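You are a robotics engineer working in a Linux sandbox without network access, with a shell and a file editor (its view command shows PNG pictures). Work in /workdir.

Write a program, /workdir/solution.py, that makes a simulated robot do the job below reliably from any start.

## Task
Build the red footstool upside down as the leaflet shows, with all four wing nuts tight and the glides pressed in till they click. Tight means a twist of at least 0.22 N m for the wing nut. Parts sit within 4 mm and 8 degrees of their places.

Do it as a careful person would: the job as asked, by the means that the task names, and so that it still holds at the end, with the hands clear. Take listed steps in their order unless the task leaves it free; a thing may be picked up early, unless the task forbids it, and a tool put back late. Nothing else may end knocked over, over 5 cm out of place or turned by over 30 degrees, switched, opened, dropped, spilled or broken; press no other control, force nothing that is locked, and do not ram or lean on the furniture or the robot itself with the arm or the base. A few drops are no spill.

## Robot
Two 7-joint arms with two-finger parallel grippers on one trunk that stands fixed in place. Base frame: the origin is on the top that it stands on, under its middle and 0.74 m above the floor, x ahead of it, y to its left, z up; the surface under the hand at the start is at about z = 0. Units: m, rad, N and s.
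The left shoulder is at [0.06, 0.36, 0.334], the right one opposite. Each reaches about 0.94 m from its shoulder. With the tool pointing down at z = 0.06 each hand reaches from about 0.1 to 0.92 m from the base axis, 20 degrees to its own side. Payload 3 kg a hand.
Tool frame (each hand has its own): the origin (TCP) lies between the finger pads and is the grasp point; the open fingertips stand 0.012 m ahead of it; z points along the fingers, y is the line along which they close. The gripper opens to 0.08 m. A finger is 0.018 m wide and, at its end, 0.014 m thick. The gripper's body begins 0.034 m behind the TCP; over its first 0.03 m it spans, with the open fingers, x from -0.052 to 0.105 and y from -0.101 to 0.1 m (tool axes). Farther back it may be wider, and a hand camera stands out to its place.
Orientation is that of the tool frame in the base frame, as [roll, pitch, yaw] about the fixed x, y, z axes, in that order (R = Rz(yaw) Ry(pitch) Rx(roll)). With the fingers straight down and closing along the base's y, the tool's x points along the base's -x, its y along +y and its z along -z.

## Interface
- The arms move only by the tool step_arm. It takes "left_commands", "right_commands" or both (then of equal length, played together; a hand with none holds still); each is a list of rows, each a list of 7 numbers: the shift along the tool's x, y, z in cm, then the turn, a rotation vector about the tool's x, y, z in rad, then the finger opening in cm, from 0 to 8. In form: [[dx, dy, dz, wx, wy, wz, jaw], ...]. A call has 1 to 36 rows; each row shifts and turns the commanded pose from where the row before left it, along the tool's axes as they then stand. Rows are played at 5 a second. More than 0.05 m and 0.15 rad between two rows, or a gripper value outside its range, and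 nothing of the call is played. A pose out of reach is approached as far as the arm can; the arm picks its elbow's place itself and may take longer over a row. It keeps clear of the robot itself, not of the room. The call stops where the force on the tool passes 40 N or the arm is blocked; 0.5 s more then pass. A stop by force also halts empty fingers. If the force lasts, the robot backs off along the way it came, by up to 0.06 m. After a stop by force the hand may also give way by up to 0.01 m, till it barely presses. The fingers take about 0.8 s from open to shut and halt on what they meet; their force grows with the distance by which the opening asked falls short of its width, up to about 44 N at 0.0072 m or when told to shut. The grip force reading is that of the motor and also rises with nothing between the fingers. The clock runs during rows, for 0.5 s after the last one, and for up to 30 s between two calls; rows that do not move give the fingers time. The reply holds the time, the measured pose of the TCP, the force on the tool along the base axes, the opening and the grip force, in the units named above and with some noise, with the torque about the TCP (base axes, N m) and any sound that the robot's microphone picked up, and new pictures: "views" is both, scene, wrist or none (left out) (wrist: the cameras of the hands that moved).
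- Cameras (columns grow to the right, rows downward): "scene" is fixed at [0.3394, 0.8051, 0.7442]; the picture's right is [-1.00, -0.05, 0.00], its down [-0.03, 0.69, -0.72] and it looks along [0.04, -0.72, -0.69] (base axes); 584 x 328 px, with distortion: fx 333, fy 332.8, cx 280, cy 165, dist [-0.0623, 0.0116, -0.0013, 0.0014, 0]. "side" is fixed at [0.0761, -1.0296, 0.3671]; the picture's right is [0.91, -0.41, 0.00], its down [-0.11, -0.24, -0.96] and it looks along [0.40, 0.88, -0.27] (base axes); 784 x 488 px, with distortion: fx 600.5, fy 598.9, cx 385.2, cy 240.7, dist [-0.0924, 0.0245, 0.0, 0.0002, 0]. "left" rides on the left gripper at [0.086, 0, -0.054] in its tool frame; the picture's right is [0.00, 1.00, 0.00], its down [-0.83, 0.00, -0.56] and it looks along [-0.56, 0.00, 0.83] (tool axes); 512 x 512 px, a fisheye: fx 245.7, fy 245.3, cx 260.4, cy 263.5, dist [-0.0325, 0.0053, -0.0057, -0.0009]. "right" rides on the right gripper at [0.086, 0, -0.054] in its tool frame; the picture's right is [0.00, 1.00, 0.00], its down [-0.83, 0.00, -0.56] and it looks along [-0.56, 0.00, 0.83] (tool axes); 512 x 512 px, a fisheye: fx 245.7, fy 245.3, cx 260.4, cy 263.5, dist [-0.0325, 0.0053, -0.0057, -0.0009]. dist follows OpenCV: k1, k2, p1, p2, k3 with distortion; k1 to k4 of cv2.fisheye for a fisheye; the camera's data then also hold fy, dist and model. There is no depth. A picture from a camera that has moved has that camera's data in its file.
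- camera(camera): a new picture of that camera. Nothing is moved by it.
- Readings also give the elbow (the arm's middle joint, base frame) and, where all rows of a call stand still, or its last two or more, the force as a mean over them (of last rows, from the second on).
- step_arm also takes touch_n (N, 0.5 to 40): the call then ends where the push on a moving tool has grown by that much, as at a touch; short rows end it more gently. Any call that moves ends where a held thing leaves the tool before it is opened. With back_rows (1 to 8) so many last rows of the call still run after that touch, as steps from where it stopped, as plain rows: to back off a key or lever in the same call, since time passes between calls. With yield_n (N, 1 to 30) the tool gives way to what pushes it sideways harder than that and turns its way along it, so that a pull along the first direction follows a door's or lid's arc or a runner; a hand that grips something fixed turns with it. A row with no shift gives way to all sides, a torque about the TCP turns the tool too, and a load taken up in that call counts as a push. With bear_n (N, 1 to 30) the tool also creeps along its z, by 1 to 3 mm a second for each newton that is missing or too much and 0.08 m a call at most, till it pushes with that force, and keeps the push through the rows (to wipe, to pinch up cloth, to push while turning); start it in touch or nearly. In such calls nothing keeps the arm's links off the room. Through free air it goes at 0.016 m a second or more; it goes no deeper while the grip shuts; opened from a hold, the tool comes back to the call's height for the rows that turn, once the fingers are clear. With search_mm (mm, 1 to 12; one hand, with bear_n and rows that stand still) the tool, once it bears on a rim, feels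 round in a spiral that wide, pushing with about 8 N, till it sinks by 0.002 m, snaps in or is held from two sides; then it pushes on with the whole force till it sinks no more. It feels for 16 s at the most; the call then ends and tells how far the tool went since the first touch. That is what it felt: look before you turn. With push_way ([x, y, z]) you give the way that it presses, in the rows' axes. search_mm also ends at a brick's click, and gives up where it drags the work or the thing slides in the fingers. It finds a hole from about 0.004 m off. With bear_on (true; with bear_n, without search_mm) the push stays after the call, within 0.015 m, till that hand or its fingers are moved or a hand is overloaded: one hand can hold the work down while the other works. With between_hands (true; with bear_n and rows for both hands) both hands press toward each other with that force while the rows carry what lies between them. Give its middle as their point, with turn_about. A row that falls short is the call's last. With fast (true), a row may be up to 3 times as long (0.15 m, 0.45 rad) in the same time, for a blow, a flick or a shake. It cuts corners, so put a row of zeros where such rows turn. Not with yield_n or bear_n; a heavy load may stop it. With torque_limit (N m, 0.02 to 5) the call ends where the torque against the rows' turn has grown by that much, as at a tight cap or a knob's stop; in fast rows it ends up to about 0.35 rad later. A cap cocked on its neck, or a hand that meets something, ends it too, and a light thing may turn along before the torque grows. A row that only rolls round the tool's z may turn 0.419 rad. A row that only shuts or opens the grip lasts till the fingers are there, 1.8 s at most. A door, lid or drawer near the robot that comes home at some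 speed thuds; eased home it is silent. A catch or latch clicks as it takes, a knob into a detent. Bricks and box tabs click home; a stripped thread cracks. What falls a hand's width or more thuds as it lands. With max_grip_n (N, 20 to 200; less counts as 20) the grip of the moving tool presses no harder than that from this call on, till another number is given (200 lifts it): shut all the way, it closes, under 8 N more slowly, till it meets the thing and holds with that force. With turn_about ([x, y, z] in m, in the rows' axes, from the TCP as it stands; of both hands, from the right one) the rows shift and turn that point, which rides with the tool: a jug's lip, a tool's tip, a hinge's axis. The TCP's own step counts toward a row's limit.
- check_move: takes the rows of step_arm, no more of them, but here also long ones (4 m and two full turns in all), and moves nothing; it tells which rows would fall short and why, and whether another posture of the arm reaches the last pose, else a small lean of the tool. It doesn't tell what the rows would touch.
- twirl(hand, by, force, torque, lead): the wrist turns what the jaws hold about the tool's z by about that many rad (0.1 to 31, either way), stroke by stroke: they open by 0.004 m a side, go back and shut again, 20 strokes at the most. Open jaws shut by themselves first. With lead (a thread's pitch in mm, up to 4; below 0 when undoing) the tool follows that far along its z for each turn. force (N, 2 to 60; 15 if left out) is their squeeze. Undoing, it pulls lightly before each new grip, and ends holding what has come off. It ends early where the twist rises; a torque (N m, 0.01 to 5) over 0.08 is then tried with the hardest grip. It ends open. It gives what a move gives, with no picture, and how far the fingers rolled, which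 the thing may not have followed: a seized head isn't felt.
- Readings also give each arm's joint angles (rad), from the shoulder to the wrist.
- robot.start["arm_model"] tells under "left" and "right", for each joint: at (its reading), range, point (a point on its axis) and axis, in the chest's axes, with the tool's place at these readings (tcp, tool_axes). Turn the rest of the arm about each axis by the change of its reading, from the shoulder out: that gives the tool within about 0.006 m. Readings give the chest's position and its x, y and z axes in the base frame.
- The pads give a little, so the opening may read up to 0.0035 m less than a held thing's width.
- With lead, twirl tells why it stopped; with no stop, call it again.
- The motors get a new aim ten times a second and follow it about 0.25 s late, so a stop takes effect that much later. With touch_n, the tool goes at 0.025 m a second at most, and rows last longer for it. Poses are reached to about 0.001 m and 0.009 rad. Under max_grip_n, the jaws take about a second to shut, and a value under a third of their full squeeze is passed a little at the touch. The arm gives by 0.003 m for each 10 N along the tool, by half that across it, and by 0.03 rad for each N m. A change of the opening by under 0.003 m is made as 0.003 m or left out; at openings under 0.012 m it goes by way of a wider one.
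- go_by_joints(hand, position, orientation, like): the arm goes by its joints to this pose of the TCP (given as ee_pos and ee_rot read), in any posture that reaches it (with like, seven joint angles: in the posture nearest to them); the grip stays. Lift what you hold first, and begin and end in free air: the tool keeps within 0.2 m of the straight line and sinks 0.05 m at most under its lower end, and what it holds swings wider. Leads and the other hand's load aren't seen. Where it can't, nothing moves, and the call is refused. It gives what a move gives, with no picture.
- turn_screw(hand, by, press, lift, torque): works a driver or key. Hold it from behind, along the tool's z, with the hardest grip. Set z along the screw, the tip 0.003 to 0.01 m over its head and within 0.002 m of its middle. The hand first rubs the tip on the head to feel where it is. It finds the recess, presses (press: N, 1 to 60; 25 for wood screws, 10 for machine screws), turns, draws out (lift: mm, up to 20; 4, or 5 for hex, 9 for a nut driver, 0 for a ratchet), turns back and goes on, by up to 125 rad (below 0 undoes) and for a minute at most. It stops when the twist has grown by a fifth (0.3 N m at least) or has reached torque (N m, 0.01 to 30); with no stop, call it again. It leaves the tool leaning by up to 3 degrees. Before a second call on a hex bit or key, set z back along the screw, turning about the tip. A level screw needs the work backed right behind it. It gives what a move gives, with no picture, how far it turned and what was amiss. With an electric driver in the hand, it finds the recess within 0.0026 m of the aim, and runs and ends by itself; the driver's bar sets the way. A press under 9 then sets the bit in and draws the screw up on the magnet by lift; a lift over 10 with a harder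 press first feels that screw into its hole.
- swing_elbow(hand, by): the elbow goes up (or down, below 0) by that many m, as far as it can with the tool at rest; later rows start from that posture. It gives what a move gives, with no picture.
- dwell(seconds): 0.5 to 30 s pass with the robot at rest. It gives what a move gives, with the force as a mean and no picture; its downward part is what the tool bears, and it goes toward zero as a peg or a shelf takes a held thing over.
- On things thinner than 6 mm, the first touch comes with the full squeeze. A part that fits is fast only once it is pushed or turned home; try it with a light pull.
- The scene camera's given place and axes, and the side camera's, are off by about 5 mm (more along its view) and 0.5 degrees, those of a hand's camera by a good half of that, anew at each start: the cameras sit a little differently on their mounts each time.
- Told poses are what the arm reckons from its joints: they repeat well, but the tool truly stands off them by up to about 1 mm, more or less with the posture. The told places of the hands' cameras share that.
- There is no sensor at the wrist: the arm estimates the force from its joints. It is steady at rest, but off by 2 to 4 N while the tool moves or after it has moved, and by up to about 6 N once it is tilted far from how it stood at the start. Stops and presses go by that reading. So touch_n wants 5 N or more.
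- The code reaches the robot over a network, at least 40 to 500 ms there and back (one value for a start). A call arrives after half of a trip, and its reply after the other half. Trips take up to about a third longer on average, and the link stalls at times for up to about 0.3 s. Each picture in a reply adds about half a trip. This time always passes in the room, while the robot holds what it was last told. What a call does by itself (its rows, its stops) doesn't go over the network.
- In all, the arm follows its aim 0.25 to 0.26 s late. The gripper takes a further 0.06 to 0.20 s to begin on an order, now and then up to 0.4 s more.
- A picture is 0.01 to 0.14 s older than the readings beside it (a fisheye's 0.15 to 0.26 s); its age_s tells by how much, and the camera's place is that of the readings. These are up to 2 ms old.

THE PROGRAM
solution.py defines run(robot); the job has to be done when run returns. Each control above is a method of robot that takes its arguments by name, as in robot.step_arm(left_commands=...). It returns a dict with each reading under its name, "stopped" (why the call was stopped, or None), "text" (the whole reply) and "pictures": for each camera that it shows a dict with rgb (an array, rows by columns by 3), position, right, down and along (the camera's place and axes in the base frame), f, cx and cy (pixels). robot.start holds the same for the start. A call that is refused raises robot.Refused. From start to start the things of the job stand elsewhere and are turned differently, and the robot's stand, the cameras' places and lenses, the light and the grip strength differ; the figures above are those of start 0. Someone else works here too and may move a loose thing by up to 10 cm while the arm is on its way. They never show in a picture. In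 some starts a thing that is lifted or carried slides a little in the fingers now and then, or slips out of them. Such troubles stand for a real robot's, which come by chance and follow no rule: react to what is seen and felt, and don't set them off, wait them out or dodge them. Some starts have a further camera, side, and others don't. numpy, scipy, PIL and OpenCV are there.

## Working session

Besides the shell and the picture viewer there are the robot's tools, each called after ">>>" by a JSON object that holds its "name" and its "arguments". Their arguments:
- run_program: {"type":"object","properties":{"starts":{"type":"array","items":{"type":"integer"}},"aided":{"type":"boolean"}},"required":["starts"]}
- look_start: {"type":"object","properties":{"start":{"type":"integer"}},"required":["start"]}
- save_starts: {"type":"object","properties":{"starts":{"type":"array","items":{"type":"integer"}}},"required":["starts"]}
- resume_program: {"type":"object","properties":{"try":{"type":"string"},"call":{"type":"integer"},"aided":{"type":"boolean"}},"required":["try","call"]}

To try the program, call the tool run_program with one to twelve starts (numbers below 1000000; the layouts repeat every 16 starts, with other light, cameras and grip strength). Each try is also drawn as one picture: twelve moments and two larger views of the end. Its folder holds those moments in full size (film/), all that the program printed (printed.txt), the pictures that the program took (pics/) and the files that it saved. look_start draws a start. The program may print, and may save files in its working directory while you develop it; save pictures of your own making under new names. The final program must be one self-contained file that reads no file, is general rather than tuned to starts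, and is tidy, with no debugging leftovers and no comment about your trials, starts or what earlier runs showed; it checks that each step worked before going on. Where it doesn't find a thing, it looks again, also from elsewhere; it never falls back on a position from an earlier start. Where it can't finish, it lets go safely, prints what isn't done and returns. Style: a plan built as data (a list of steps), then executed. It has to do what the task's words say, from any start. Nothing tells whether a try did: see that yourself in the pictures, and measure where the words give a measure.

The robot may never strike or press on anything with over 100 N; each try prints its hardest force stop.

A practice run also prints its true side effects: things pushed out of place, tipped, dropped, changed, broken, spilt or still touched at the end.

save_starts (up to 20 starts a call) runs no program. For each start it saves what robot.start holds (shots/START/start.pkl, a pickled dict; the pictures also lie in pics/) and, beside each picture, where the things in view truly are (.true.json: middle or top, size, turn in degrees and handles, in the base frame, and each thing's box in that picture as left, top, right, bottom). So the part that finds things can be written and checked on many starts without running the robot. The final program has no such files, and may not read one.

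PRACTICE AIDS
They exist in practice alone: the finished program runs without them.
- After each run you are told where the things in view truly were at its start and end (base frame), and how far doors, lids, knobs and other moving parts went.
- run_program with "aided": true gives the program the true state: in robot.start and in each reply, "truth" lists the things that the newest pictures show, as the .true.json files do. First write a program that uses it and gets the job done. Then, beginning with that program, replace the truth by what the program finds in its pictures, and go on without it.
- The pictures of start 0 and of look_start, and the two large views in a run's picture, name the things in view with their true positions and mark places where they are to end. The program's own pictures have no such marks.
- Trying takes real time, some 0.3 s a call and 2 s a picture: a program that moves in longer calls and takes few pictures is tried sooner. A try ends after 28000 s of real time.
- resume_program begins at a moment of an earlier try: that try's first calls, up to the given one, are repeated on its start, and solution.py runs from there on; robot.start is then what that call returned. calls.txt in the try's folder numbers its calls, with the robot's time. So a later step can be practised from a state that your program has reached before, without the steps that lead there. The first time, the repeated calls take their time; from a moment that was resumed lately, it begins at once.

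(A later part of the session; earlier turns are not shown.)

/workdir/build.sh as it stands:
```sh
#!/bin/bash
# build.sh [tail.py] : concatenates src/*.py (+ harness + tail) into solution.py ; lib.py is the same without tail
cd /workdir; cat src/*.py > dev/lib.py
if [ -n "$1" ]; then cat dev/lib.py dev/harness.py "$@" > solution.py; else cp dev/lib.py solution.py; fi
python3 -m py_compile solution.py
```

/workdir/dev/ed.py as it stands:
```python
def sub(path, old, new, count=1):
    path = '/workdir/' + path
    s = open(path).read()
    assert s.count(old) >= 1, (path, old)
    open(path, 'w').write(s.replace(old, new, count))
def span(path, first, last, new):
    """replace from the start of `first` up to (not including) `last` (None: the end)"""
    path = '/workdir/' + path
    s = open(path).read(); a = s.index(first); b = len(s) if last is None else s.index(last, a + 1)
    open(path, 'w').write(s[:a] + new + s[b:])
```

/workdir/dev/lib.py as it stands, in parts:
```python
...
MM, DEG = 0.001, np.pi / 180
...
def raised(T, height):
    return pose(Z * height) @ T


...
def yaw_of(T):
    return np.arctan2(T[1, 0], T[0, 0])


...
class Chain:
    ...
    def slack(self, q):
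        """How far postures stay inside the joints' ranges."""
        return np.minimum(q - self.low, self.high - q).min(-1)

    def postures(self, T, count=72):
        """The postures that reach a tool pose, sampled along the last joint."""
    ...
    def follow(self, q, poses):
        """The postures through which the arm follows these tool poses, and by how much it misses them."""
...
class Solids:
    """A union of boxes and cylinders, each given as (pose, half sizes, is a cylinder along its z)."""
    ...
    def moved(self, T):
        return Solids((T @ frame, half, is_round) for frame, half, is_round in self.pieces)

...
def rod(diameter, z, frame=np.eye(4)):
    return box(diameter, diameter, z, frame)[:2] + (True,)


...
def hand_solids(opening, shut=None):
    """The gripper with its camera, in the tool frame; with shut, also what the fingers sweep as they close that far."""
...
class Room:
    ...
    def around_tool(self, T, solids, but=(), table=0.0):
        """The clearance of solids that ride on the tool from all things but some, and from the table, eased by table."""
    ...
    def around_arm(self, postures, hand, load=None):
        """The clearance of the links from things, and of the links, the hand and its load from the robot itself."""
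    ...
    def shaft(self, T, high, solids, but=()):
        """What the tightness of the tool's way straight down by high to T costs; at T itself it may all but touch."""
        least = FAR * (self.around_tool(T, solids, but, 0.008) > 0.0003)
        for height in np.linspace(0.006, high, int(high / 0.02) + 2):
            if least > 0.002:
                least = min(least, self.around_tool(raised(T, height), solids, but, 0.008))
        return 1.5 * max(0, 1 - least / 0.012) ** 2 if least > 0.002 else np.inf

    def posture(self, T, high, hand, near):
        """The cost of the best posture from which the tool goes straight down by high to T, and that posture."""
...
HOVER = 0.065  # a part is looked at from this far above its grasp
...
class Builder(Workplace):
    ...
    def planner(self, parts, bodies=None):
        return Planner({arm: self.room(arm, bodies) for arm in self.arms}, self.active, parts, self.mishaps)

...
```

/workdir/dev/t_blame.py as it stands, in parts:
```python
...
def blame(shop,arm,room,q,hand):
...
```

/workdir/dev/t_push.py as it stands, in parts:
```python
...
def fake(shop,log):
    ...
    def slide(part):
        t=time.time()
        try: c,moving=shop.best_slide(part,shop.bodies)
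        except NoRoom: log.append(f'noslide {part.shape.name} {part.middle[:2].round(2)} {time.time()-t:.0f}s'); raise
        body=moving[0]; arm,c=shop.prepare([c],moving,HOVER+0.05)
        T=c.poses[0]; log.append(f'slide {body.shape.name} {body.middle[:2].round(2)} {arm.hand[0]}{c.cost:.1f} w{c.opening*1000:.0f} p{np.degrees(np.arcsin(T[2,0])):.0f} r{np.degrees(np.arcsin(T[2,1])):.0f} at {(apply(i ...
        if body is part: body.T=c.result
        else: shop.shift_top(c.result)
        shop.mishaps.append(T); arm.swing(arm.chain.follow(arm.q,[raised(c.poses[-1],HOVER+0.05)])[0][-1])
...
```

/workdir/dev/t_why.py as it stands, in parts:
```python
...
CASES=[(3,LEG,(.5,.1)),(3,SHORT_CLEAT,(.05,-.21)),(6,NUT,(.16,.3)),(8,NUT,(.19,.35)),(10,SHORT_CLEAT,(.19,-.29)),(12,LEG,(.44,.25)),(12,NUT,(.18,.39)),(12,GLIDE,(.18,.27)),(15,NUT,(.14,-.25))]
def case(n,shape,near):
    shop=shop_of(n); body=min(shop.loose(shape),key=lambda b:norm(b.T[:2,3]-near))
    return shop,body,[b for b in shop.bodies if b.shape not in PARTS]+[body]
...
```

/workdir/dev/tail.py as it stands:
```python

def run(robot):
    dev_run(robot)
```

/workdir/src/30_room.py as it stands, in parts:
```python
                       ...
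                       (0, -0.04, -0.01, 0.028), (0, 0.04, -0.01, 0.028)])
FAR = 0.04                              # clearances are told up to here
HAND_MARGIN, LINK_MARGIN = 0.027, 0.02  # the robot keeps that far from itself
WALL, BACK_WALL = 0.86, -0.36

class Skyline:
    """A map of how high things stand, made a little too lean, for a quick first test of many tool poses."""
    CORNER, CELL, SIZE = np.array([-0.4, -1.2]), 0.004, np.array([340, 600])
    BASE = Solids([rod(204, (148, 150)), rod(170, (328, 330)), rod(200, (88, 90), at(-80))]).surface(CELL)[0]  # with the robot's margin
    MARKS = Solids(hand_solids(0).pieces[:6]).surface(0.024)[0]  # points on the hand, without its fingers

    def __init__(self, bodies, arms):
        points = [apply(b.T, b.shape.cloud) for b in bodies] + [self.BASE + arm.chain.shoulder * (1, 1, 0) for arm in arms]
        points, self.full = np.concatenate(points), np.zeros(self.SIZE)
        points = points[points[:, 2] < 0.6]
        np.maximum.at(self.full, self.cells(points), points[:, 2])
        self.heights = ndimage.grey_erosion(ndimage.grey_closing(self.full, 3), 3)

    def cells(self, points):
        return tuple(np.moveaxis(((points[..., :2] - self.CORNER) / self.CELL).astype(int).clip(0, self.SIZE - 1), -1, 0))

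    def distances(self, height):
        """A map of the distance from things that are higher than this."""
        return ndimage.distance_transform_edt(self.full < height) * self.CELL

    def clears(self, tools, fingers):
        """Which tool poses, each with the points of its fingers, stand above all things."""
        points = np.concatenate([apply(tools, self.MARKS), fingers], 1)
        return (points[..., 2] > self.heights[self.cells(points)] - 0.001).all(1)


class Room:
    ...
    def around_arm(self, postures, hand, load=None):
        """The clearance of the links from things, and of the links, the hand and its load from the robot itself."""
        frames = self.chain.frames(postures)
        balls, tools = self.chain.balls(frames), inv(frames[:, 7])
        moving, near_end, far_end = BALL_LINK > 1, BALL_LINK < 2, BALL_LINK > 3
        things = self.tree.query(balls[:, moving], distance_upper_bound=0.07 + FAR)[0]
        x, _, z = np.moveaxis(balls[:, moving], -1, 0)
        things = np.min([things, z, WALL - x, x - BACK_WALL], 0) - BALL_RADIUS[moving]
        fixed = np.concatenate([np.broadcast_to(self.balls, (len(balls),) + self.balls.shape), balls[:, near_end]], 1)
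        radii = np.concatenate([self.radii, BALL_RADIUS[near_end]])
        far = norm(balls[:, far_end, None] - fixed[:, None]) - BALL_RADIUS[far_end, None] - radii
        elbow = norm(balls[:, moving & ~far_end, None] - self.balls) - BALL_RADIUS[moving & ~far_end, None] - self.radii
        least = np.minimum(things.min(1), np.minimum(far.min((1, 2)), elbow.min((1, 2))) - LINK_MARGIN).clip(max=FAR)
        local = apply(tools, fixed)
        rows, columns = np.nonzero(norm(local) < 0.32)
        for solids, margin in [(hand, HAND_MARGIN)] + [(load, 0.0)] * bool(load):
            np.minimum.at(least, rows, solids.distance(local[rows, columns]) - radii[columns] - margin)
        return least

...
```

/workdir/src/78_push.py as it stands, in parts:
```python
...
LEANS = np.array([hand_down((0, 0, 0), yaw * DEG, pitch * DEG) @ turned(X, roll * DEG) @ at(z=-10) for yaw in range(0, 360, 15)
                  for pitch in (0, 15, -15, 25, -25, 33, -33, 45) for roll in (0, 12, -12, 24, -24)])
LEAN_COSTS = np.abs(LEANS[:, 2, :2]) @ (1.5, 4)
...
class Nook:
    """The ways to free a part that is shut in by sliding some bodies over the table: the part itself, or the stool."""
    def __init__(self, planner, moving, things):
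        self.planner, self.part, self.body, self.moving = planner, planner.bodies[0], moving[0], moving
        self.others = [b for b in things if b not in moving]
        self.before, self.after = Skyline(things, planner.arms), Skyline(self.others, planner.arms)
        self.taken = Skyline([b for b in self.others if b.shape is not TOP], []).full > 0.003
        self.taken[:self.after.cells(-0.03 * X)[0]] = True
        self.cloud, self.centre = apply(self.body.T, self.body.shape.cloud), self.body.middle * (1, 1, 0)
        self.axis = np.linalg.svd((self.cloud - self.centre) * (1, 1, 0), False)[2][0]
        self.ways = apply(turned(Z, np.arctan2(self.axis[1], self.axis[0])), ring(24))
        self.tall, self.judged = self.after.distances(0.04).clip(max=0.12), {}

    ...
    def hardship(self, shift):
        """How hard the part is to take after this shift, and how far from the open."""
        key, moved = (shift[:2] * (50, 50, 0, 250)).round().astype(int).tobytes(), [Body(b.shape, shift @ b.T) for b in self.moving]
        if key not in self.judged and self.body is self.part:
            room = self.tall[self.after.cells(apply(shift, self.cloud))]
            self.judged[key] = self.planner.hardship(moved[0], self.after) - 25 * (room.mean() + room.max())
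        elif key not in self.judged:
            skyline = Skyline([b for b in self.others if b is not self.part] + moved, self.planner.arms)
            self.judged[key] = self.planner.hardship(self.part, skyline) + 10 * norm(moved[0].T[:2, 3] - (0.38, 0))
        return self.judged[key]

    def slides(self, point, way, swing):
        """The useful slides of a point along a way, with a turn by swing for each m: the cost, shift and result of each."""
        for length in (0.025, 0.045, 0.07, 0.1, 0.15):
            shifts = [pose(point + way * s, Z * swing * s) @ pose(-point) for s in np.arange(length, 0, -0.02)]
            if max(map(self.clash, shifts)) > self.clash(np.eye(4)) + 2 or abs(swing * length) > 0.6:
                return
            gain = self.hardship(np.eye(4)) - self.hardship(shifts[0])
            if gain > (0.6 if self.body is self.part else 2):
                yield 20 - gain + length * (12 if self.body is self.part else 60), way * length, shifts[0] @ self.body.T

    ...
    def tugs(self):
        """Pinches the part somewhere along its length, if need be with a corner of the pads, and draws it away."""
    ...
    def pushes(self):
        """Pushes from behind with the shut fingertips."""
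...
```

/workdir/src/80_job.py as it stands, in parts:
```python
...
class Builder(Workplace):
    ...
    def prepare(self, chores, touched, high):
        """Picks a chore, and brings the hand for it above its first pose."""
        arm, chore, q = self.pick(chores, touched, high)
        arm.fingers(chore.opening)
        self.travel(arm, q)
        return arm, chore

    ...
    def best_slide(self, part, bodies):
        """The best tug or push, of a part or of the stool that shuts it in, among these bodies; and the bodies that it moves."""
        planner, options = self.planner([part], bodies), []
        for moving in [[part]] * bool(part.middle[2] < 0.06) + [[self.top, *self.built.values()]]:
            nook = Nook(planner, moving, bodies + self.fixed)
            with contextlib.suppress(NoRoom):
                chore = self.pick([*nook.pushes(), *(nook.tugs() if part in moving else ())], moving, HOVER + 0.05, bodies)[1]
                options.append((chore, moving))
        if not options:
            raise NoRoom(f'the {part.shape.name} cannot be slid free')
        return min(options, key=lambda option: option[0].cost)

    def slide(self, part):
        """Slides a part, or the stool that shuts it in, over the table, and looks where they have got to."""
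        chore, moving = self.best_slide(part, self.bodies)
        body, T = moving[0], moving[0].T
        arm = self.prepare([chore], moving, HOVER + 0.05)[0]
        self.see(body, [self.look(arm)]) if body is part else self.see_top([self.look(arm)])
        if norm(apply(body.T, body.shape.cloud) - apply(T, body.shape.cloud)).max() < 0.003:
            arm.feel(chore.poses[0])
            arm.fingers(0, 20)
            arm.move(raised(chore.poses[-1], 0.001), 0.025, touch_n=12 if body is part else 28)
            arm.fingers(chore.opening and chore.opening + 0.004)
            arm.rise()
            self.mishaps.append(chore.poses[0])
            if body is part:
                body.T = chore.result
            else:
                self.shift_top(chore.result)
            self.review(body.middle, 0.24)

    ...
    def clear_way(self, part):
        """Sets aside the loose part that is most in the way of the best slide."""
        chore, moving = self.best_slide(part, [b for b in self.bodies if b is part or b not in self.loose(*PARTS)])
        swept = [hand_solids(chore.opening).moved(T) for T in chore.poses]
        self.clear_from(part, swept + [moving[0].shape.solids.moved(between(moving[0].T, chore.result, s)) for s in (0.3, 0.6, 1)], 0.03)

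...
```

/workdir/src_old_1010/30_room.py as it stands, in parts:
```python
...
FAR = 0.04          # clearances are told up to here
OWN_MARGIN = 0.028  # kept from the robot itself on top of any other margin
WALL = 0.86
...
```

```bash
cd /workdir; grep -n "def hand_solids" -A16 src/*.py; grep -n "class Solids" -A62 src/20_shapes.py; cat src/85_nuts.py
```

```text
src/20_shapes.py:224:def hand_solids(opening, shut=None):
src/20_shapes.py-225-    """The gripper with its camera, in the tool frame; with shut, also what the fingers sweep as they close that far."""
src/20_shapes.py-226-    inner, outer = (opening if shut is None else shut) / MM / 2, opening / MM / 2
src/20_shapes.py-227-    camera = at(91, 0, -63) @ turned(Y, -34 * DEG)
src/20_shapes.py-228-    pieces = [box(47, 206, (-108, -34)), box(64, 120, (-108, -62)), box((-53, -20), 30, (-78, -41)),
src/20_shapes.py-229-              box(28, 28, 25, camera), box(60, 12, 10, at(55, 0, -82) @ turned(Y, -22 * DEG)), rod(90, (-160, -104))]
src/20_shapes.py-230-    for s in (-1, 1):
src/20_shapes.py-231-        pieces += [box(18, (s * inner, s * (outer + 14.5)), (-2, 12)),
src/20_shapes.py-232-                   box(20, (s * inner, s * (outer + 20)), (-15, -2)),
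src/20_shapes.py-233-                   box(22, (s * inner, s * (outer + 27)), (-36, -15))]
src/20_shapes.py-234-    return Solids(pieces)
5:class Solids:
6-    """A union of boxes and cylinders, each given as (pose, half sizes, is a cylinder along its z)."""
7-
8-    def __init__(self, pieces):
9-        self.pieces = list(pieces)
10-        self.frames = np.array([p[0] for p in self.pieces]).reshape(-1, 4, 4)
11-        self.half = np.array([p[1] for p in self.pieces]).reshape(-1, 3)
12-        self.round = np.array([p[2] for p in self.pieces], bool)
13-        self.into = inv(self.frames)
14-        signs = np.array(list(itertools.product((-1, 1), repeat=3)))
15-        self.corners = apply(self.frames, signs * self.half[:, None]).reshape(-1, 3)
16-
17-    def __add__(self, other):
18-        return Solids(self.pieces + other.pieces)
19-
20-    def moved(self, T):
21-        return Solids((T @ frame, half, is_round) for frame, half, is_round in self.pieces)
22-
23-    def distance(self, points):
24-        """The signed distance of points from the union."""
25-        local = np.abs(apply(self.into, points))
26-        over = local - self.half[:, None]
27-        over[self.round, :, 0] = np.hypot(local[self.round, :, 0], local[self.round, :, 1]) - self.half[self.round, :1]
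28-        over[self.round, :, 1] = -1
29-        return (norm(np.maximum(over, 0)) + np.minimum(over.max(-1), 0)).min(0)
30-
31-    def nearest(self, points):
32-        """The distance of the nearest of these points, if it is within 4 cm."""
33-        points = points[((points > self.corners.min(0) - 0.04) & (points < self.corners.max(0) + 0.04)).all(1)]
34-        if len(points) > 400:
35-            rough = self.distance(points[::7])
36-            centres = points[::7][np.argsort(rough)[:12]]
37-            points = points[cKDTree(centres).query(points, distance_upper_bound=0.02)[0] < 1]
38-        return self.distance(points).min() if len(points) else 0.04
39-
40-    def hides(self, points, eye, grow=-0.0003):
41-        """Which points lie behind the union, seen from the eye."""
42-        start = apply(self.into, points)
43-        way, half = apply(self.into, eye[None]) - start + 1e-12, self.half[:, None] + grow
44-        a, b = (-half - start) / way, (half - start) / way
45-        enter, leave = np.minimum(a, b).max(-1), np.maximum(a, b).min(-1)
46-        s, w = start[self.round, :, :2], way[self.round, :, :2]
47-        ww = (w * w).sum(-1)
48-        middle = -(s * w).sum(-1) / ww
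49-        reach = middle ** 2 - ((s * s).sum(-1) - half[self.round, :, 0] ** 2) / ww
50-        reach = np.sign(reach) * np.sqrt(np.abs(reach))
51-        enter[self.round] = np.maximum(enter[self.round], middle - reach)
52-        leave[self.round] = np.minimum(leave[self.round], middle + reach)
53-        return ((enter < leave) & (leave > 0) & (enter < 1)).any(0)
54-
55-    def surface(self, step):
56-        """Points on the union's surface, at most this far apart, and their normals."""
57-        points, normals = [], []
58-        for frame, half, is_round in self.pieces:
59-            line = [np.linspace(-h, h, int(np.ceil(2 * h / step)) + 1) for h in half]
60-            faces = [(k, s) for k in ((2,) if is_round else (0, 1, 2)) for s in (-1, 1)]
61-            for k, s in faces:
62-                p = np.stack(np.meshgrid(*line[:k], [s * half[k]], *line[k + 1:]), -1).reshape(-1, 3)
63-                p = p[norm(p[:, :2]) < half[0]] if is_round else p
64-                points.append(apply(frame, p))
65-                normals.append(np.tile(s * frame[:3, k], (len(p), 1)))
66-            if is_round:
67-                out = np.repeat(ring(max(8, int(2 * np.pi * half[0] / step) + 1)), len(line[2]), 0)


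# ---------------------------------------------------------------- work with an empty hand: the wing nuts and the glides

TIGHT = 0.37       # N m as the arm reckons it, well above what is asked for
CLUTCH = 27        # N; jaws that shut on the wings with this force stall at about AMPLE
AMPLE = 0.48       # N m at which a stroke ends
STIFFNESS = 0.008  # N m for each degree that a nut turns once it bears
# Ways to take the wings, above the hub or on it: the tool's height (mm) and pitch, and how far the wings lag behind
# the jaws when these are shut and may lag when they are open (degrees).
BITES = [(25, 0, 0, 54), (18, 0, 27, 54), (19, 10, 25, 51), (19, -10, 25, 51), (20, 20, 23, 45), (21, 30, 21, 39)]


def orbit(centre, yaw, pitch):
    """Twelve tool poses that take the shut fingertips clockwise round an upright axis, while the hand sways above them."""
    level, out = hand_down(centre, yaw), []
    for way in apply(turned(Z, 15 * DEG), ring(12)):
        aside = np.sign(way) * (0.009, 0.014, 0) + 0.0098 * way
        out.append(level @ pose(aside, np.cross(Z, aside) / 0.16) @ turned(Y, pitch) @ pose(-0.012 * Z))
    return out


def cranks(foot):
    return [Chore(abs(pitch) / 30, 0, orbit(foot + Z * (0.011 + abs(pitch) * 1e-4), yaw * DEG, pitch * DEG))
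            for yaw in range(0, 360, 6) for pitch in (0, 10, 20, -15)]


def strokes(foot, wings, twist):
    """Turns of the hand that drive the wings on from this twist: the jaws shut on them from ahead, and then sweep on."""
    out = []
    for (height, pitch, lag, most), ahead, half, sweep in itertools.product(BITES, range(6, 79, 3), (0, 180), (0, 12, 24, 36)):
        by_tips = ahead > most
        shut = 0 if by_tips else ahead - lag
        if shut + sweep > 4 and twist + shut * STIFFNESS < AMPLE + 0.2 and not (by_tips and pitch):
            poses = [hand_down(foot + Z * height * MM, wings + (half - ahead - k) * DEG, pitch * DEG) for k in range(0, sweep + 1, 12)]
            short = max(0, AMPLE + 0.05 - twist - (shut + sweep) * STIFFNESS)
            cost = abs(pitch) / 60 + ramp(np.abs(ahead - 30), 15, 30) + 7 * short + by_tips * (2 + ahead / 40)
            out.append(Chore(cost, 0.042, poses))
    return out


def presses(head):
    """Poses in which the lowest edge of the shut fingertips lies on a point."""
    return [Chore(abs(pitch) / 25, 0, [hand_down(head, yaw * DEG, pitch * DEG) @ at(7 * np.sign(pitch), 0, -12)])
            for yaw in range(0, 360, 15) for pitch in (0, 15, -15, 30, -30, 45)]


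class Fitter(Builder):
    """Tightens and presses home what has been set in."""

    def foot(self, seat):
        """Where a wing nut stands once it is tight."""
        return apply(self.target(seat), Z * (CAUGHT + CLEAT_FOOT + CLEAT_RISE - LOW_STUD) * MM)

    def see_nut(self, seat, views):
        """Fits how far a wing nut is on its stud, and how its wings stand."""
        nut = self.built[seat]
        others, T = [b for b in self.things if b is not nut], self.target(seat)
        T = raised(T, np.clip(nut.T[2, 3], self.foot(seat)[2], T[2, 3]) - T[2, 3])
        seen = max((fit(Body(NUT, T @ turned(Z, a * DEG)), views, others, leeway((0.6, 0.6, 2), (0.5, 0.5, 8)))
                    for a in range(0, 180, 20)), key=lambda b: b.score)
        nut.T, nut.score = seen.T, seen.score

    def close_in(self, arm, seat, poses, foot):
        """Comes down close over poses that were planned for a nut's foot, and gives them for where that is now."""
        views = [self.look(arm)]
        self.see_base(seat, views[0])
        arm.reach(raised(pose(self.foot(seat) - foot) @ poses[0], arm.aim[2, 3] - poses[0][2, 3]))
        arm.feel(raised(pose(self.foot(seat) - foot) @ poses[0], 0.04))
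        views.append(self.look(arm))
        self.see_base(seat, views[1])
        self.see_nut(seat, views)
        return [pose(self.foot(seat) - foot) @ T for T in poses]

    def draw_back(self, arm, seat):
        """Withdraws from a wing nut, and looks at it on the way."""
        arm.reach(raised(arm.aim, 0.055), 0.05)
        views = [self.look(arm)]
        arm.rise()
        views.append(self.look(arm))
        self.see_top(views)
        self.see_nut(seat, views)

    def spin_down(self, seat):
        """Spins a wing nut down its stud with the fingertips, till it stalls twice at one place."""
        foot = self.foot(seat)
        arm, chore = self.prepare(cranks(foot), [self.built[seat]], seat.high)
        poses = self.close_in(arm, seat, chore.poses, foot)
        ways = unit(np.array([apply(T, 0.012 * Z) for T in poses]) - self.foot(seat))
        k, stalls = np.abs(ways @ self.built[seat].T[:3, 0]).argmin(), 0
        arm.feel(raised(poses[k], 0.03))
        arm.feel(poses[k])
        for _ in range(10):
            stopped = arm.play([poses[(k + j) % 12] for j in range(1, 5 if stalls else 37)], touch_n=10)['stopped']
            k, stalls = np.argmin([gap(T, arm.aim)[0] for T in poses]) - bool(stopped), stalls + 1 if stopped else 0
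            if stopped:
                arm.move(poses[k], 0.03)
            if stalls == 2:
                self.built[seat].T[2, 3] = self.foot(seat)[2]
                return self.draw_back(arm, seat)
        raise Trouble('the wing nut does not come down')

    @staticmethod
    def twist(arm, T, count):
        """The torque about the upright at this pose, as the mean of so many readings."""
        return np.mean([arm.play([T] * 3)[arm.hand + '_ft_torque'][2] for _ in range(count)])

    def stroke(self, seat, before):
        """Turns a wing nut on by its wings, till it is tight or there is no more room; gives the twist that it took."""
        foot = self.foot(seat)
        arm, chore = self.prepare(strokes(foot, yaw_of(self.built[seat].T), before), [self.built[seat]], seat.high)
        poses = self.close_in(arm, seat, chore.poses, foot)
        wings = yaw_of(self.built[seat].T)
        arm.feel(poses[0])
        idle, force, twists = self.twist(arm, poses[0], 2), arm.force, [0]
        arm.fingers(0, CLUTCH)
        for T in poses[:1] + [between(A, B, s) for A, B in zip(poses, poses[1:]) for s in (1 / 3, 2 / 3, 1)]:
            twists.append(self.twist(arm, T, 1) - idle)
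            if np.mean(twists[-2:]) > AMPLE or norm((arm.force - force)[:2]) > 9:
                break
            if (0.0055 if T[2, 3] > foot[2] + 0.023 else 0.016) < arm.width < 0.022 and twists[-1] > 0.2:  # the jaws stall
                arm.play([T] * 3, max_grip_n=CLUTCH * np.clip(AMPLE / twists[-1], 1, 1.5))
                break
        loaded = self.twist(arm, T, 4)
        arm.fingers(chore.opening)
        twist = loaded - self.twist(arm, T, 4)
        self.draw_back(arm, seat)
        if wrap(wings - yaw_of(self.built[seat].T) - 60 * DEG, np.pi) < -57 * DEG:
            self.mishaps.append(poses[0])
        return twist

    def tighten(self, seats):
        seat, twist = seats[0], 0
        for attempt in range(9):
            if attempt % 3 == 0 and twist < 0.1:
                self.spin_down(seat)
            twist = self.stroke(seat, max(twist, 0.05))
            if twist > TIGHT:
                return seat
        raise Trouble('the wing nut does not get tight')

    def press(self, seats):
        """Presses a glide home with the shut fingertips, unless it has clicked already."""
        seat = seats[0]
        if seat not in self.clicked:
            head = apply(self.target(seat), Z * GLIDE_TOP * MM)
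            arm, chore = self.prepare(presses(head), [self.built[seat]], seat.high)
            self.see_base(seat, self.look(arm))
            goal, clicks = pose(apply(self.target(seat), Z * GLIDE_TOP * MM) - head) @ chore.poses[0], arm.clicks
            arm.feel(raised(goal, 0.01))
            arm.move(raised(goal, -0.016), 0.006, touch_n=30)
            arm.rise()
            if arm.clicks == clicks:
                raise Trouble('the glide did not click')
        return seat
```

```bash
cd /workdir; cat > /tmp/e.py <<'EOF'
from ed import *
sub('src/30_room.py', '''FAR = 0.04                              # clearances are told up to here
HAND_MARGIN, LINK_MARGIN = 0.027, 0.02  # the robot keeps that far from itself
''', '''HAND_GEAR = Solids(hand_solids(0).pieces[2:5])  # the camera, and the box behind the fingers
OWN_MARGIN, GEAR_MARGIN = 0.02, 0.027           # the robot keeps that far from itself
FAR = 0.04                                      # clearances are told up to here
''')
sub('src/30_room.py', "- LINK_MARGIN)", "- OWN_MARGIN)")
sub('src/30_room.py', "[(hand, HAND_MARGIN)] +", "[(hand, OWN_MARGIN), (HAND_GEAR, GEAR_MARGIN)] +")
sub('src/30_room.py', "rod(204, (148, 150))", "rod(194, (148, 150))")
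sub('src/78_push.py', "[:12]:", "[:30]:")
sub('dev/t_blame.py', "LINK_MARGIN", "OWN_MARGIN")
sub('dev/t_blame.py', "HAND_MARGIN", "OWN_MARGIN")
EOF
cd dev; PYTHONPATH=. python3 /tmp/e.py; cd ..; grep -n "HAND_MARGIN\|LINK_MARGIN" src/*; ./build.sh dev/tail.py; cd dev; export OMP_NUM_THREADS=1; (timeout 550 python3 t_push.py 3 15 6 8 > /tmp/a.txt 2>&1 &  timeout 550 python3 t_push.py 10 12 1 > /tmp/b.txt 2>&1; wait); cat /tmp/a.txt /tmp/b.txt | cut -c1-220
```

```text
3 106s aside glide [ 0.52 -0.12] l1.2 x-0 z9 p180 SPOT tilt180 z22 -> [0.54 0.54]
    aside leg [0.54 0.23] l0.3 x0 z152 p-0 SPOT tilt0 z0 -> [0.6 0.4]
    slide leg [0.5  0.02] l12.0 w0 p15 r0 at [  8. -52.   7.] by [40. -0.] turn 12 17s
    slide short cleat [ 0.05 -0.21] l10.9 w0 p-33 r-10 at [37. 32. 13.] by [11. 47.] turn 25 9s
15 60s aside glide [ 0.46 -0.07] l0.7 x0 z24 p-0 SPOT tilt0 z0 -> [0.52 0.34]
    aside leg [ 0.51 -0.01] l0.4 x0 z152 p-0 SPOT tilt0 z0 -> [0.6  0.38]
    slide top [ 0.29 -0.12] l16.2 w0 p15 r0 at [  34. -134.   32.] by [73.  2.] turn 5 11s
6 82s aside glide [0.13 0.19] r0.7 x0 z24 p-0 SPOT tilt0 z0 -> [ 0.46 -0.56]
    aside glide [0.24 0.25] r0.4 x0 z24 p-0 SPOT tilt0 z0 -> [ 0.6  -0.48]
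    aside wing nut [0.14 0.02] r1.6 x0 z16 p30 SPOT tilt0 z0 -> [ 0.38 -0.58]
    aside glide [0.24 0.34] r2.1 x-0 z9 p180 SPOT tilt180 z22 -> [ 0.52 -0.5 ]
    slide wing nut [0.16 0.3 ] r7.3 w27 p-33 r10 at [ 0. -0. 15.] by [ -70. -133.] turn 0 12s
8 131s aside wing nut [0.22 0.4 ] r4.6 x0 z15 p-20 SPOT tilt0 z0 -> [ 0.6  -0.52]
    aside wing nut [0.22 0.23] r0.6 x0 z14 p10 SPOT tilt0 z0 -> [ 0.54 -0.58]
    slide wing nut [0.19 0.35] r19.6 w41 p-25 r-11 at [-0.  0. 16.] by [53. 46.] turn 0 42s
10 84s aside notched rail [ 0.24 -0.41] r5.1 x-40 z30 p-20 SPOT tilt0 z0 -> [0.32 0.3 ]
    aside wing nut [ 0.1  -0.22] l2.5 x0 z15 p-20 SPOT tilt0 z0 -> [0.6 0.4]
    aside leg [ 0.52 -0.18] l0.8 x0 z152 p-0 SPOT tilt0 z0 -> [0.54 0.26]
    aside leg [ 0.54 -0.07] l0.6 x0 z152 p-0 SPOT tilt0 z0 -> [0.6  0.54]
    slide top [ 0.35 -0.17] l16.2 w0 p-0 r0 at [  67. -140.   30.] by [73. -6.] turn 9 12s
12 223s aside leg [0.49 0.18] l0.4 x0 z152 p-0 SPOT tilt0 z0 -> [0.56 0.54]
    aside glide [0.49 0.32] r1.1 x0 z25 p-10 SPOT tilt0 z0 -> [ 0.6 -0.4]
    slide leg [0.44 0.16] r11.6 w0 p15 r0 at [-55.  -9.   7.] by [60. -5.] turn 22 12s
    noslide wing nut [0.18 0.39] 15s
    aside leg [0.45 0.16] r2.5 x-0 z44 p-95 SPOT tilt95 z27 -> [ 0.54 -0.57]
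    aside long cleat [ 0.25 -0.22] r3.7 x95 z14 p-10 SPOT tilt0 z0 -> [ 0.26 -0.52]
    aside leg [0.14 0.12] r1.2 x0 z152 p-0 SPOT tilt0 z0 -> [ 0.6  -0.32]
    aside notched rail [ 0.4  -0.12] r1.6 x-30 z30 p20 SPOT tilt0 z0 -> [ 0.18 -0.58]
    slide top [0.31 0.07] r24.4 w0 p-0 r0 at [-168.  -67.   30.] by [  4. -48.] turn 5 21s
1 8s aside short cleat [ 0.19 -0.31] l2.7 x65 z14 p10 SPOT tilt0 z0 -> [0.6  0.38]
```

```bash
cd /workdir; cat > /tmp/e.py <<'EOF'
from ed import *
sub('src/78_push.py', "for pitch in (0, 15, -15, 25, -25, 33, -33, 45)", "for pitch in (0, 12, -15, 25, -24, -28, 35, -33, 45)")
sub('src/78_push.py', "length * (12 if self.body is self.part else 60)", "length * (30 if self.body is self.part else 60)")
EOF
cd dev; PYTHONPATH=. python3 /tmp/e.py; cd ..; ./build.sh dev/tail.py; cd dev; export OMP_NUM_THREADS=1
cat > t_blame2.py <<'EOF'
from t_blame import *
for k in map(int,sys.argv[1:]):
    c=CASES[k]
    shop,body,stays=case(*c); pl=shop.planner([body],stays); nook=Nook(pl,[body],stays+shop.fixed)
    ch=[*nook.pushes(),*nook.tugs()]; print(c[0],body.shape.name,len(ch),'now',nook.hardship(np.eye(4)), body.T[:3,3], yaw_of(body.T)/DEG)
    seen=set(); room0=shop.room(shop.arms[0],stays)
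    for x in sorted(ch,key=lambda c:c.cost):
        T=x.poses[0]; solids=hand_solids(x.opening); out=[]
        tool=min(room0.around_tool(P,solids,[body]) for P in x.poses)
        if T.tobytes() in seen or tool<0.001: continue
        seen.add(T.tobytes())
        out.append('tool %.0f'%(1000*tool))
        out.append('shaft %.1f'%room0.shaft(T,0.115,solids,[]))
        for arm in shop.arms:
            room=shop.room(arm,stays); s,q=room.posture(T,0.115,solids,arm.q)
            qs=arm.chain.postures(T,200); qs=qs[arm.chain.slack(qs)>0.02]
            out.append(f'{arm.hand[0]} {s:.1f} n{len(qs)}'+(' sl%.2f'%arm.chain.slack(qs).max()+' %.0f'%(1000*room.around_arm(qs,solids).max())+' %s %.0f'%(lambda k,v:(k,v*1000))(*blame(shop,arm,room,qs[room.around_arm(qs,solids).argmax()],solids)) if len(qs) else ''))
            if s<9:
                way,miss=arm.chain.follow(q,[raised(T,0.057)]+x.poses); out.append('way %.0f %.2f %.0f'%(miss*1000,arm.chain.slack(way).min(),1000*room.around_arm(way,solids).min()))
        print(f'  {x.cost:.1f} w{x.opening*1000:.0f} y{yaw_of(T)/DEG:.0f} p{np.degrees(np.arcsin(T[2,0])):.0f} r{np.degrees(np.arcsin(T[2,1])):.0f} z{T[2,3]*1000:.0f} by {((x.poses[-1]-T)[:2,3]*1000).round()}',*out)
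EOF
python3 t_blame2.py 6 | head -40
```

```text
12 wing nut 1685 now -1.395042579847916 [ 0.181  0.388 -0.   ] 69.0086843450565
  18.7 w28 y45 p-24 r0 z18 by [ 16. 149.] tool 2 shaft 0.6 l inf n65 sl0.22 -4 hand-ownbase 3 r inf n0
  19.1 w36 y30 p-24 r0 z18 by [ 16. 149.] tool 3 shaft 0.6 l inf n60 sl0.19 -2 hand-ownbase 5 r inf n0
  19.3 w25 y-120 p35 r10 z23 by [ 16. 149.] tool 4 shaft 0.3 l inf n36 sl0.09 -6 hand-ownbase 1 r inf n0
  19.4 w36 y30 p-28 r0 z18 by [ 16. 149.] tool 3 shaft 0.6 l inf n48 sl0.12 2 hand-ownbase 9 r inf n0
  19.6 w42 y15 p-24 r0 z18 by [ 16. 149.] tool 3 shaft 0.6 l inf n58 sl0.18 1 hand-ownbase 8 r inf n0
  19.8 w22 y-120 p45 r0 z28 by [ 16. 149.] tool 2 shaft 0.2 l inf n50 sl0.14 -6 hand-ownbase 1 r inf n0
  20.0 w46 y-0 p-24 r0 z18 by [ 16. 149.] tool 1 shaft 0.6 l inf n60 sl0.19 -2 hand-ownbase 5 r inf n26 sl0.50 -2 hand-otherbase 5
  20.1 w32 y45 p-24 r-11 z24 by [ 16. 149.] tool 3 shaft 0.2 l inf n47 sl0.14 -2 hand-ownbase 5 r inf n0
  20.2 w40 y15 p-24 r11 z24 by [ 16. 149.] tool 4 shaft 0.6 l inf n53 sl0.17 -6 hand-ownbase 1 r inf n0
  20.2 w40 y15 p-28 r11 z24 by [ 16. 149.] tool 3 shaft 0.6 l inf n36 sl0.10 -1 hand-ownbase 6 r inf n0
  20.4 w36 y30 p-24 r0 z28 by [ 16. 149.] tool 12 shaft 0.2 l inf n60 sl0.19 -7 hand-ownbase -0 r inf n0
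  20.5 w36 y30 p-28 r0 z28 by [ 16. 149.] tool 4 shaft 0.2 l inf n41 sl0.12 -2 hand-ownbase 5 r inf n0
  20.5 w36 y-150 p45 r0 z28 by [ 16. 149.] tool 1 shaft 0.2 l inf n86 sl0.20 -8 hand-ownbase -1 r inf n0
  20.6 w26 y45 p-28 r0 z28 by [ 16. 149.] tool 5 shaft 0.3 l inf n48 sl0.14 -4 hand-ownbase 3 r inf n0
  20.6 w0 y15 p-24 r0 z18 by [-25. 156.] tool 3 shaft 0.1 l inf n62 sl0.20 -5 hand-ownbase 2 r inf n32 sl0.61 -5 hand-otherbase 2
  20.7 w26 y45 p-15 r-12 z23 by [ 16. 149.] tool 3 shaft 0.7 l inf n76 sl0.27 -5 hand-ownbase 2 r inf n23 sl0.48 -5 l4-o0 -4
  20.7 w42 y15 p-24 r0 z28 by [ 16. 149.] tool 13 shaft 0.4 l inf n56 sl0.18 -5 hand-ownbase 2 r inf n10 sl0.32 -20 l4-o0 -20
  20.7 w25 y60 p-24 r-11 z23 by [ 16. 149.] tool 3 shaft 0.2 l inf n48 sl0.14 1 hand-ownbase 1 r inf n0
  20.8 w47 y-0 p-24 r11 z25 by [ 16. 149.] tool 4 shaft 0.5 l inf n48 sl0.14 -4 hand-ownbase 3 r inf n0
  20.8 w40 y30 p-24 r-11 z24 by [ 16. 149.] tool 3 shaft 0.2 l inf n48 sl0.14 -4 hand-ownbase 3 r inf n26 sl0.48 -4 hand-otherbase 3
  20.8 w27 y45 p-28 r11 z23 by [ 16. 149.] tool 2 shaft 0.5 l inf n56 sl0.17 -6 hand-ownbase 1 r inf n0
  20.8 w42 y15 p-28 r0 z28 by [ 16. 149.] tool 7 shaft 0.4 l inf n39 sl0.11 1 hand-ownbase 8 r inf n0
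  20.8 w25 y60 p-28 r-11 z23 by [ 16. 149.] tool 2 shaft 0.6 l inf n44 sl0.09 5 hand-ownbase 5 r inf n0
  20.8 w47 y-0 p-28 r11 z25 by [ 16. 149.] tool 3 shaft 0.5 l inf n37 sl0.08 1 hand-ownbase 8 r inf n0
  20.8 w41 y30 p-28 r-11 z24 by [ 16. 149.] tool 4 shaft 0.2 l inf n33 sl0.08 1 hand-ownbase 8 r inf n19 sl0.37 1 hand-otherbase 8
  20.9 w49 y-15 p-24 r11 z25 by [ 54. 140.] tool 3 shaft 0.5 l inf n46 sl0.14 -2 hand-ownbase 5 r inf n0
  20.9 w25 y-120 p35 r10 z23 by [ 16. 149.] tool 3 shaft 0.2 l inf n39 sl0.10 -3 hand-ownbase 4 r inf n0
  21.0 w0 y-0 p-28 r0 z28 by [-24. 154.] tool 6 shaft 0.2 l inf n37 sl0.11 3 hand-ownbase 10 r inf n38 sl0.65 3 hand-otherbase 10
  21.0 w0 y15 p-28 r0 z28 by [-24. 154.] tool 6 shaft 0.2 l inf n40 sl0.11 -0 hand-ownbase 7 r inf n31 sl0.54 -0 hand-otherbase 7
  21.0 w0 y30 p-28 r0 z28 by [-24. 154.] tool 4 shaft 0.2 l inf n46 sl0.14 -1 hand-ownbase 6 r inf n15 sl0.36 -10 l4-o0 -10
  21.1 w42 y-165 p45 r0 z28 by [ 16. 149.] tool 1 shaft 0.3 l inf n89 sl0.21 -6 l4-own 1 r inf n0
  21.1 w28 y45 p-24 r-11 z23 by [ 16. 149.] tool 3 shaft 0.5 l inf n44 sl0.13 3 hand-ownbase 10 r inf n0
  21.2 w49 y-15 p-28 r11 z25 by [ 16. 149.] tool 3 shaft 0.5 l inf n34 sl0.09 -3 hand-ownbase 4 r inf n0
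  21.2 w46 y-0 p-24 r0 z28 by [ 16. 149.] tool 13 shaft 0.4 l inf n57 sl0.18 -7 hand-ownbase 0 r inf n31 sl0.53 -7 l4-o0 -1
  21.3 w36 y30 p-24 r11 z24 by [ 16. 149.] tool 3 shaft 0.6 l inf n59 sl0.19 -6 hand-ownbase 1 r inf n0
  21.3 w22 y60 p-33 r0 z28 by [ 16. 149.] tool 8 shaft 0.3 l inf n32 sl0.09 -1 hand-ownbase -1 r inf n0
  21.3 w47 y-15 p-24 r0 z18 by [ 16. 149.] tool 1 shaft 0.6 l inf n64 sl0.21 -4 hand-ownbase 3 r inf n37 sl0.61 -4 hand-otherbase 3
  21.3 w28 y45 p-24 r0 z28 by [ 16. 149.] tool 10 shaft 0.4 l inf n60 sl0.19 -3 hand-ownbase 4 r inf n0
  21.3 w22 y-120 p45 r0 z28 by [ 16. 149.] tool 2 shaft 0.2 l inf n67 sl0.15 -3 hand-ownbase 4 r inf n0
```

```bash
cd /workdir; cat > /tmp/e.py <<'EOF'
from ed import *
sub('src/30_room.py', '''"""A map of how high things stand, made a little too lean, for a quick first test of many tool poses."""''', '''"""A map of how high things stand, made a little too lean or too stout, for a quick first test of many tool poses."""''')
sub('src/30_room.py', "def __init__(self, bodies, arms):", "def __init__(self, bodies, arms, stout=False):")
sub('src/30_room.py', "self.heights = ndimage.grey_erosion(ndimage.grey_closing(self.full, 3), 3)", "self.heights = ndimage.grey_dilation(self.full, 5) if stout else ndimage.grey_erosion(ndimage.grey_closing(self.full, 3), 3)")
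sub('src/78_push.py', "self.planner.hardship(moved[0], self.after)", "self.planner.hardship(moved[0], self.stout)")
sub('src/78_push.py', "+ moved, self.planner.arms)", "+ moved, self.planner.arms, True)")
sub('src/78_push.py', "        self.taken = Skyline", "        self.stout = Skyline(self.others, planner.arms, True)\n        self.taken = Skyline")
sub('src/80_job.py', "else ())], moving, HOVER + 0.05, bodies)", "else ())], moving, nook.high, bodies)")
sub('src/80_job.py', "options.append((chore, moving))", "options.append((chore, moving, nook.high))")
sub('src/80_job.py', "chore, moving = self.best_slide(part, self.bodies)", "chore, moving, high = self.best_slide(part, self.bodies)")
sub('src/80_job.py', "self.prepare([chore], moving, HOVER + 0.05)", "self.prepare([chore], moving, high)")
sub('src/80_job.py', "chore, moving = self.best_slide(part, [b", "chore, moving, _ = self.best_slide(part, [b")
sub('src/78_push.py', "        self.tall, self.judged", "        self.high = min(self.cloud[:, 2].max(), 0.06) + 0.015\n        self.tall, self.judged")
sub('dev/t_push.py', "c,moving=shop.best_slide", "c,moving,high=shop.best_slide")
sub('dev/t_push.py', "HOVER+0.05", "high", 9)
sub('dev/t_blame2.py', "0.115", "nook.high", 9)
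sub('dev/t_blame2.py', "0.057", "nook.high/2", 9)
EOF
cd dev; PYTHONPATH=. python3 /tmp/e.py; cd ..; ./build.sh dev/tail.py; cd dev; export OMP_NUM_THREADS=1; (timeout 550 python3 t_push.py 3 15 6 8 > /tmp/a.txt 2>&1 &  timeout 550 python3 t_push.py 10 12 1 > /tmp/b.txt 2>&1; wait); cat /tmp/a.txt /tmp/b.txt | cut -c1-220
```

```text
3 98s aside glide [ 0.52 -0.12] l1.2 x-0 z9 p180 SPOT tilt180 z22 -> [0.54 0.54]
    slide leg [0.5  0.02] l12.9 w0 p-0 r0 at [-11. -24.  88.] by [32. -0.] turn 0 25s
    slide short cleat [ 0.05 -0.21] l12.8 w0 p-33 r0 at [37. 30. 10.] by [11. 47.] turn 25 15s
15 59s noslide wing nut [ 0.14 -0.25] 9s
    aside glide [0.13 0.01] l0.9 x0 z24 p-0 SPOT tilt0 z0 -> [0.52 0.34]
6 191s aside glide [0.24 0.25] r0.7 x0 z24 p-0 SPOT tilt0 z0 -> [ 0.46 -0.56]
    aside glide [0.13 0.19] r0.3 x0 z24 p-0 SPOT tilt0 z0 -> [ 0.6  -0.48]
    aside glide [0.24 0.34] r2.0 x-0 z9 p180 SPOT tilt180 z22 -> [ 0.52 -0.5 ]
    slide wing nut [0.16 0.3 ] r9.3 w37 p-33 r0 at [ 4.  4. 10.] by [ 51. -47.] turn 0 32s
8 172s aside wing nut [0.22 0.4 ] r4.6 x0 z15 p-20 SPOT tilt0 z0 -> [ 0.6  -0.52]
    aside leg [0.39 0.32] r0.6 x0 z152 p-0 SPOT tilt0 z0 -> [ 0.54 -0.58]
    slide wing nut [0.19 0.35] r11.8 w36 p-28 r0 at [-0.  0. 19.] by [45. -3.] turn 0 40s
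10 97s aside notched rail [ 0.24 -0.41] r5.1 x-40 z30 p-20 SPOT tilt0 z0 -> [0.32 0.3 ]
    aside wing nut [ 0.1  -0.22] l2.5 x0 z15 p-20 SPOT tilt0 z0 -> [0.6 0.4]
    aside leg [ 0.52 -0.18] l0.8 x0 z152 p-0 SPOT tilt0 z0 -> [0.54 0.26]
    aside leg [ 0.54 -0.07] l0.6 x0 z152 p-0 SPOT tilt0 z0 -> [0.6  0.54]
    slide top [ 0.35 -0.17] l17.0 w0 p-0 r0 at [  67. -140.   30.] by [73. -6.] turn 9 20s
12 440s aside leg [0.49 0.18] l0.4 x0 z152 p-0 SPOT tilt0 z0 -> [0.56 0.54]
    slide leg [0.44 0.16] l13.0 w0 p-15 r0 at [-52.  -9.   7.] by [60. -5.] turn 22 24s
    noslide wing nut [0.18 0.39] 38s
    aside leg [0.14 0.12] r0.8 x0 z152 p-0 SPOT tilt0 z0 -> [ 0.6 -0.4]
    aside leg [0.45 0.16] r2.5 x-0 z44 p-95 SPOT tilt95 z27 -> [ 0.5  -0.54]
    aside long cleat [ 0.25 -0.22] r3.7 x95 z14 p-10 SPOT tilt0 z0 -> [ 0.26 -0.52]
    slide top [0.31 0.07] r14.3 w0 p-0 r0 at [-135. -130.   30.] by [28.  2.] turn 5 35s
```

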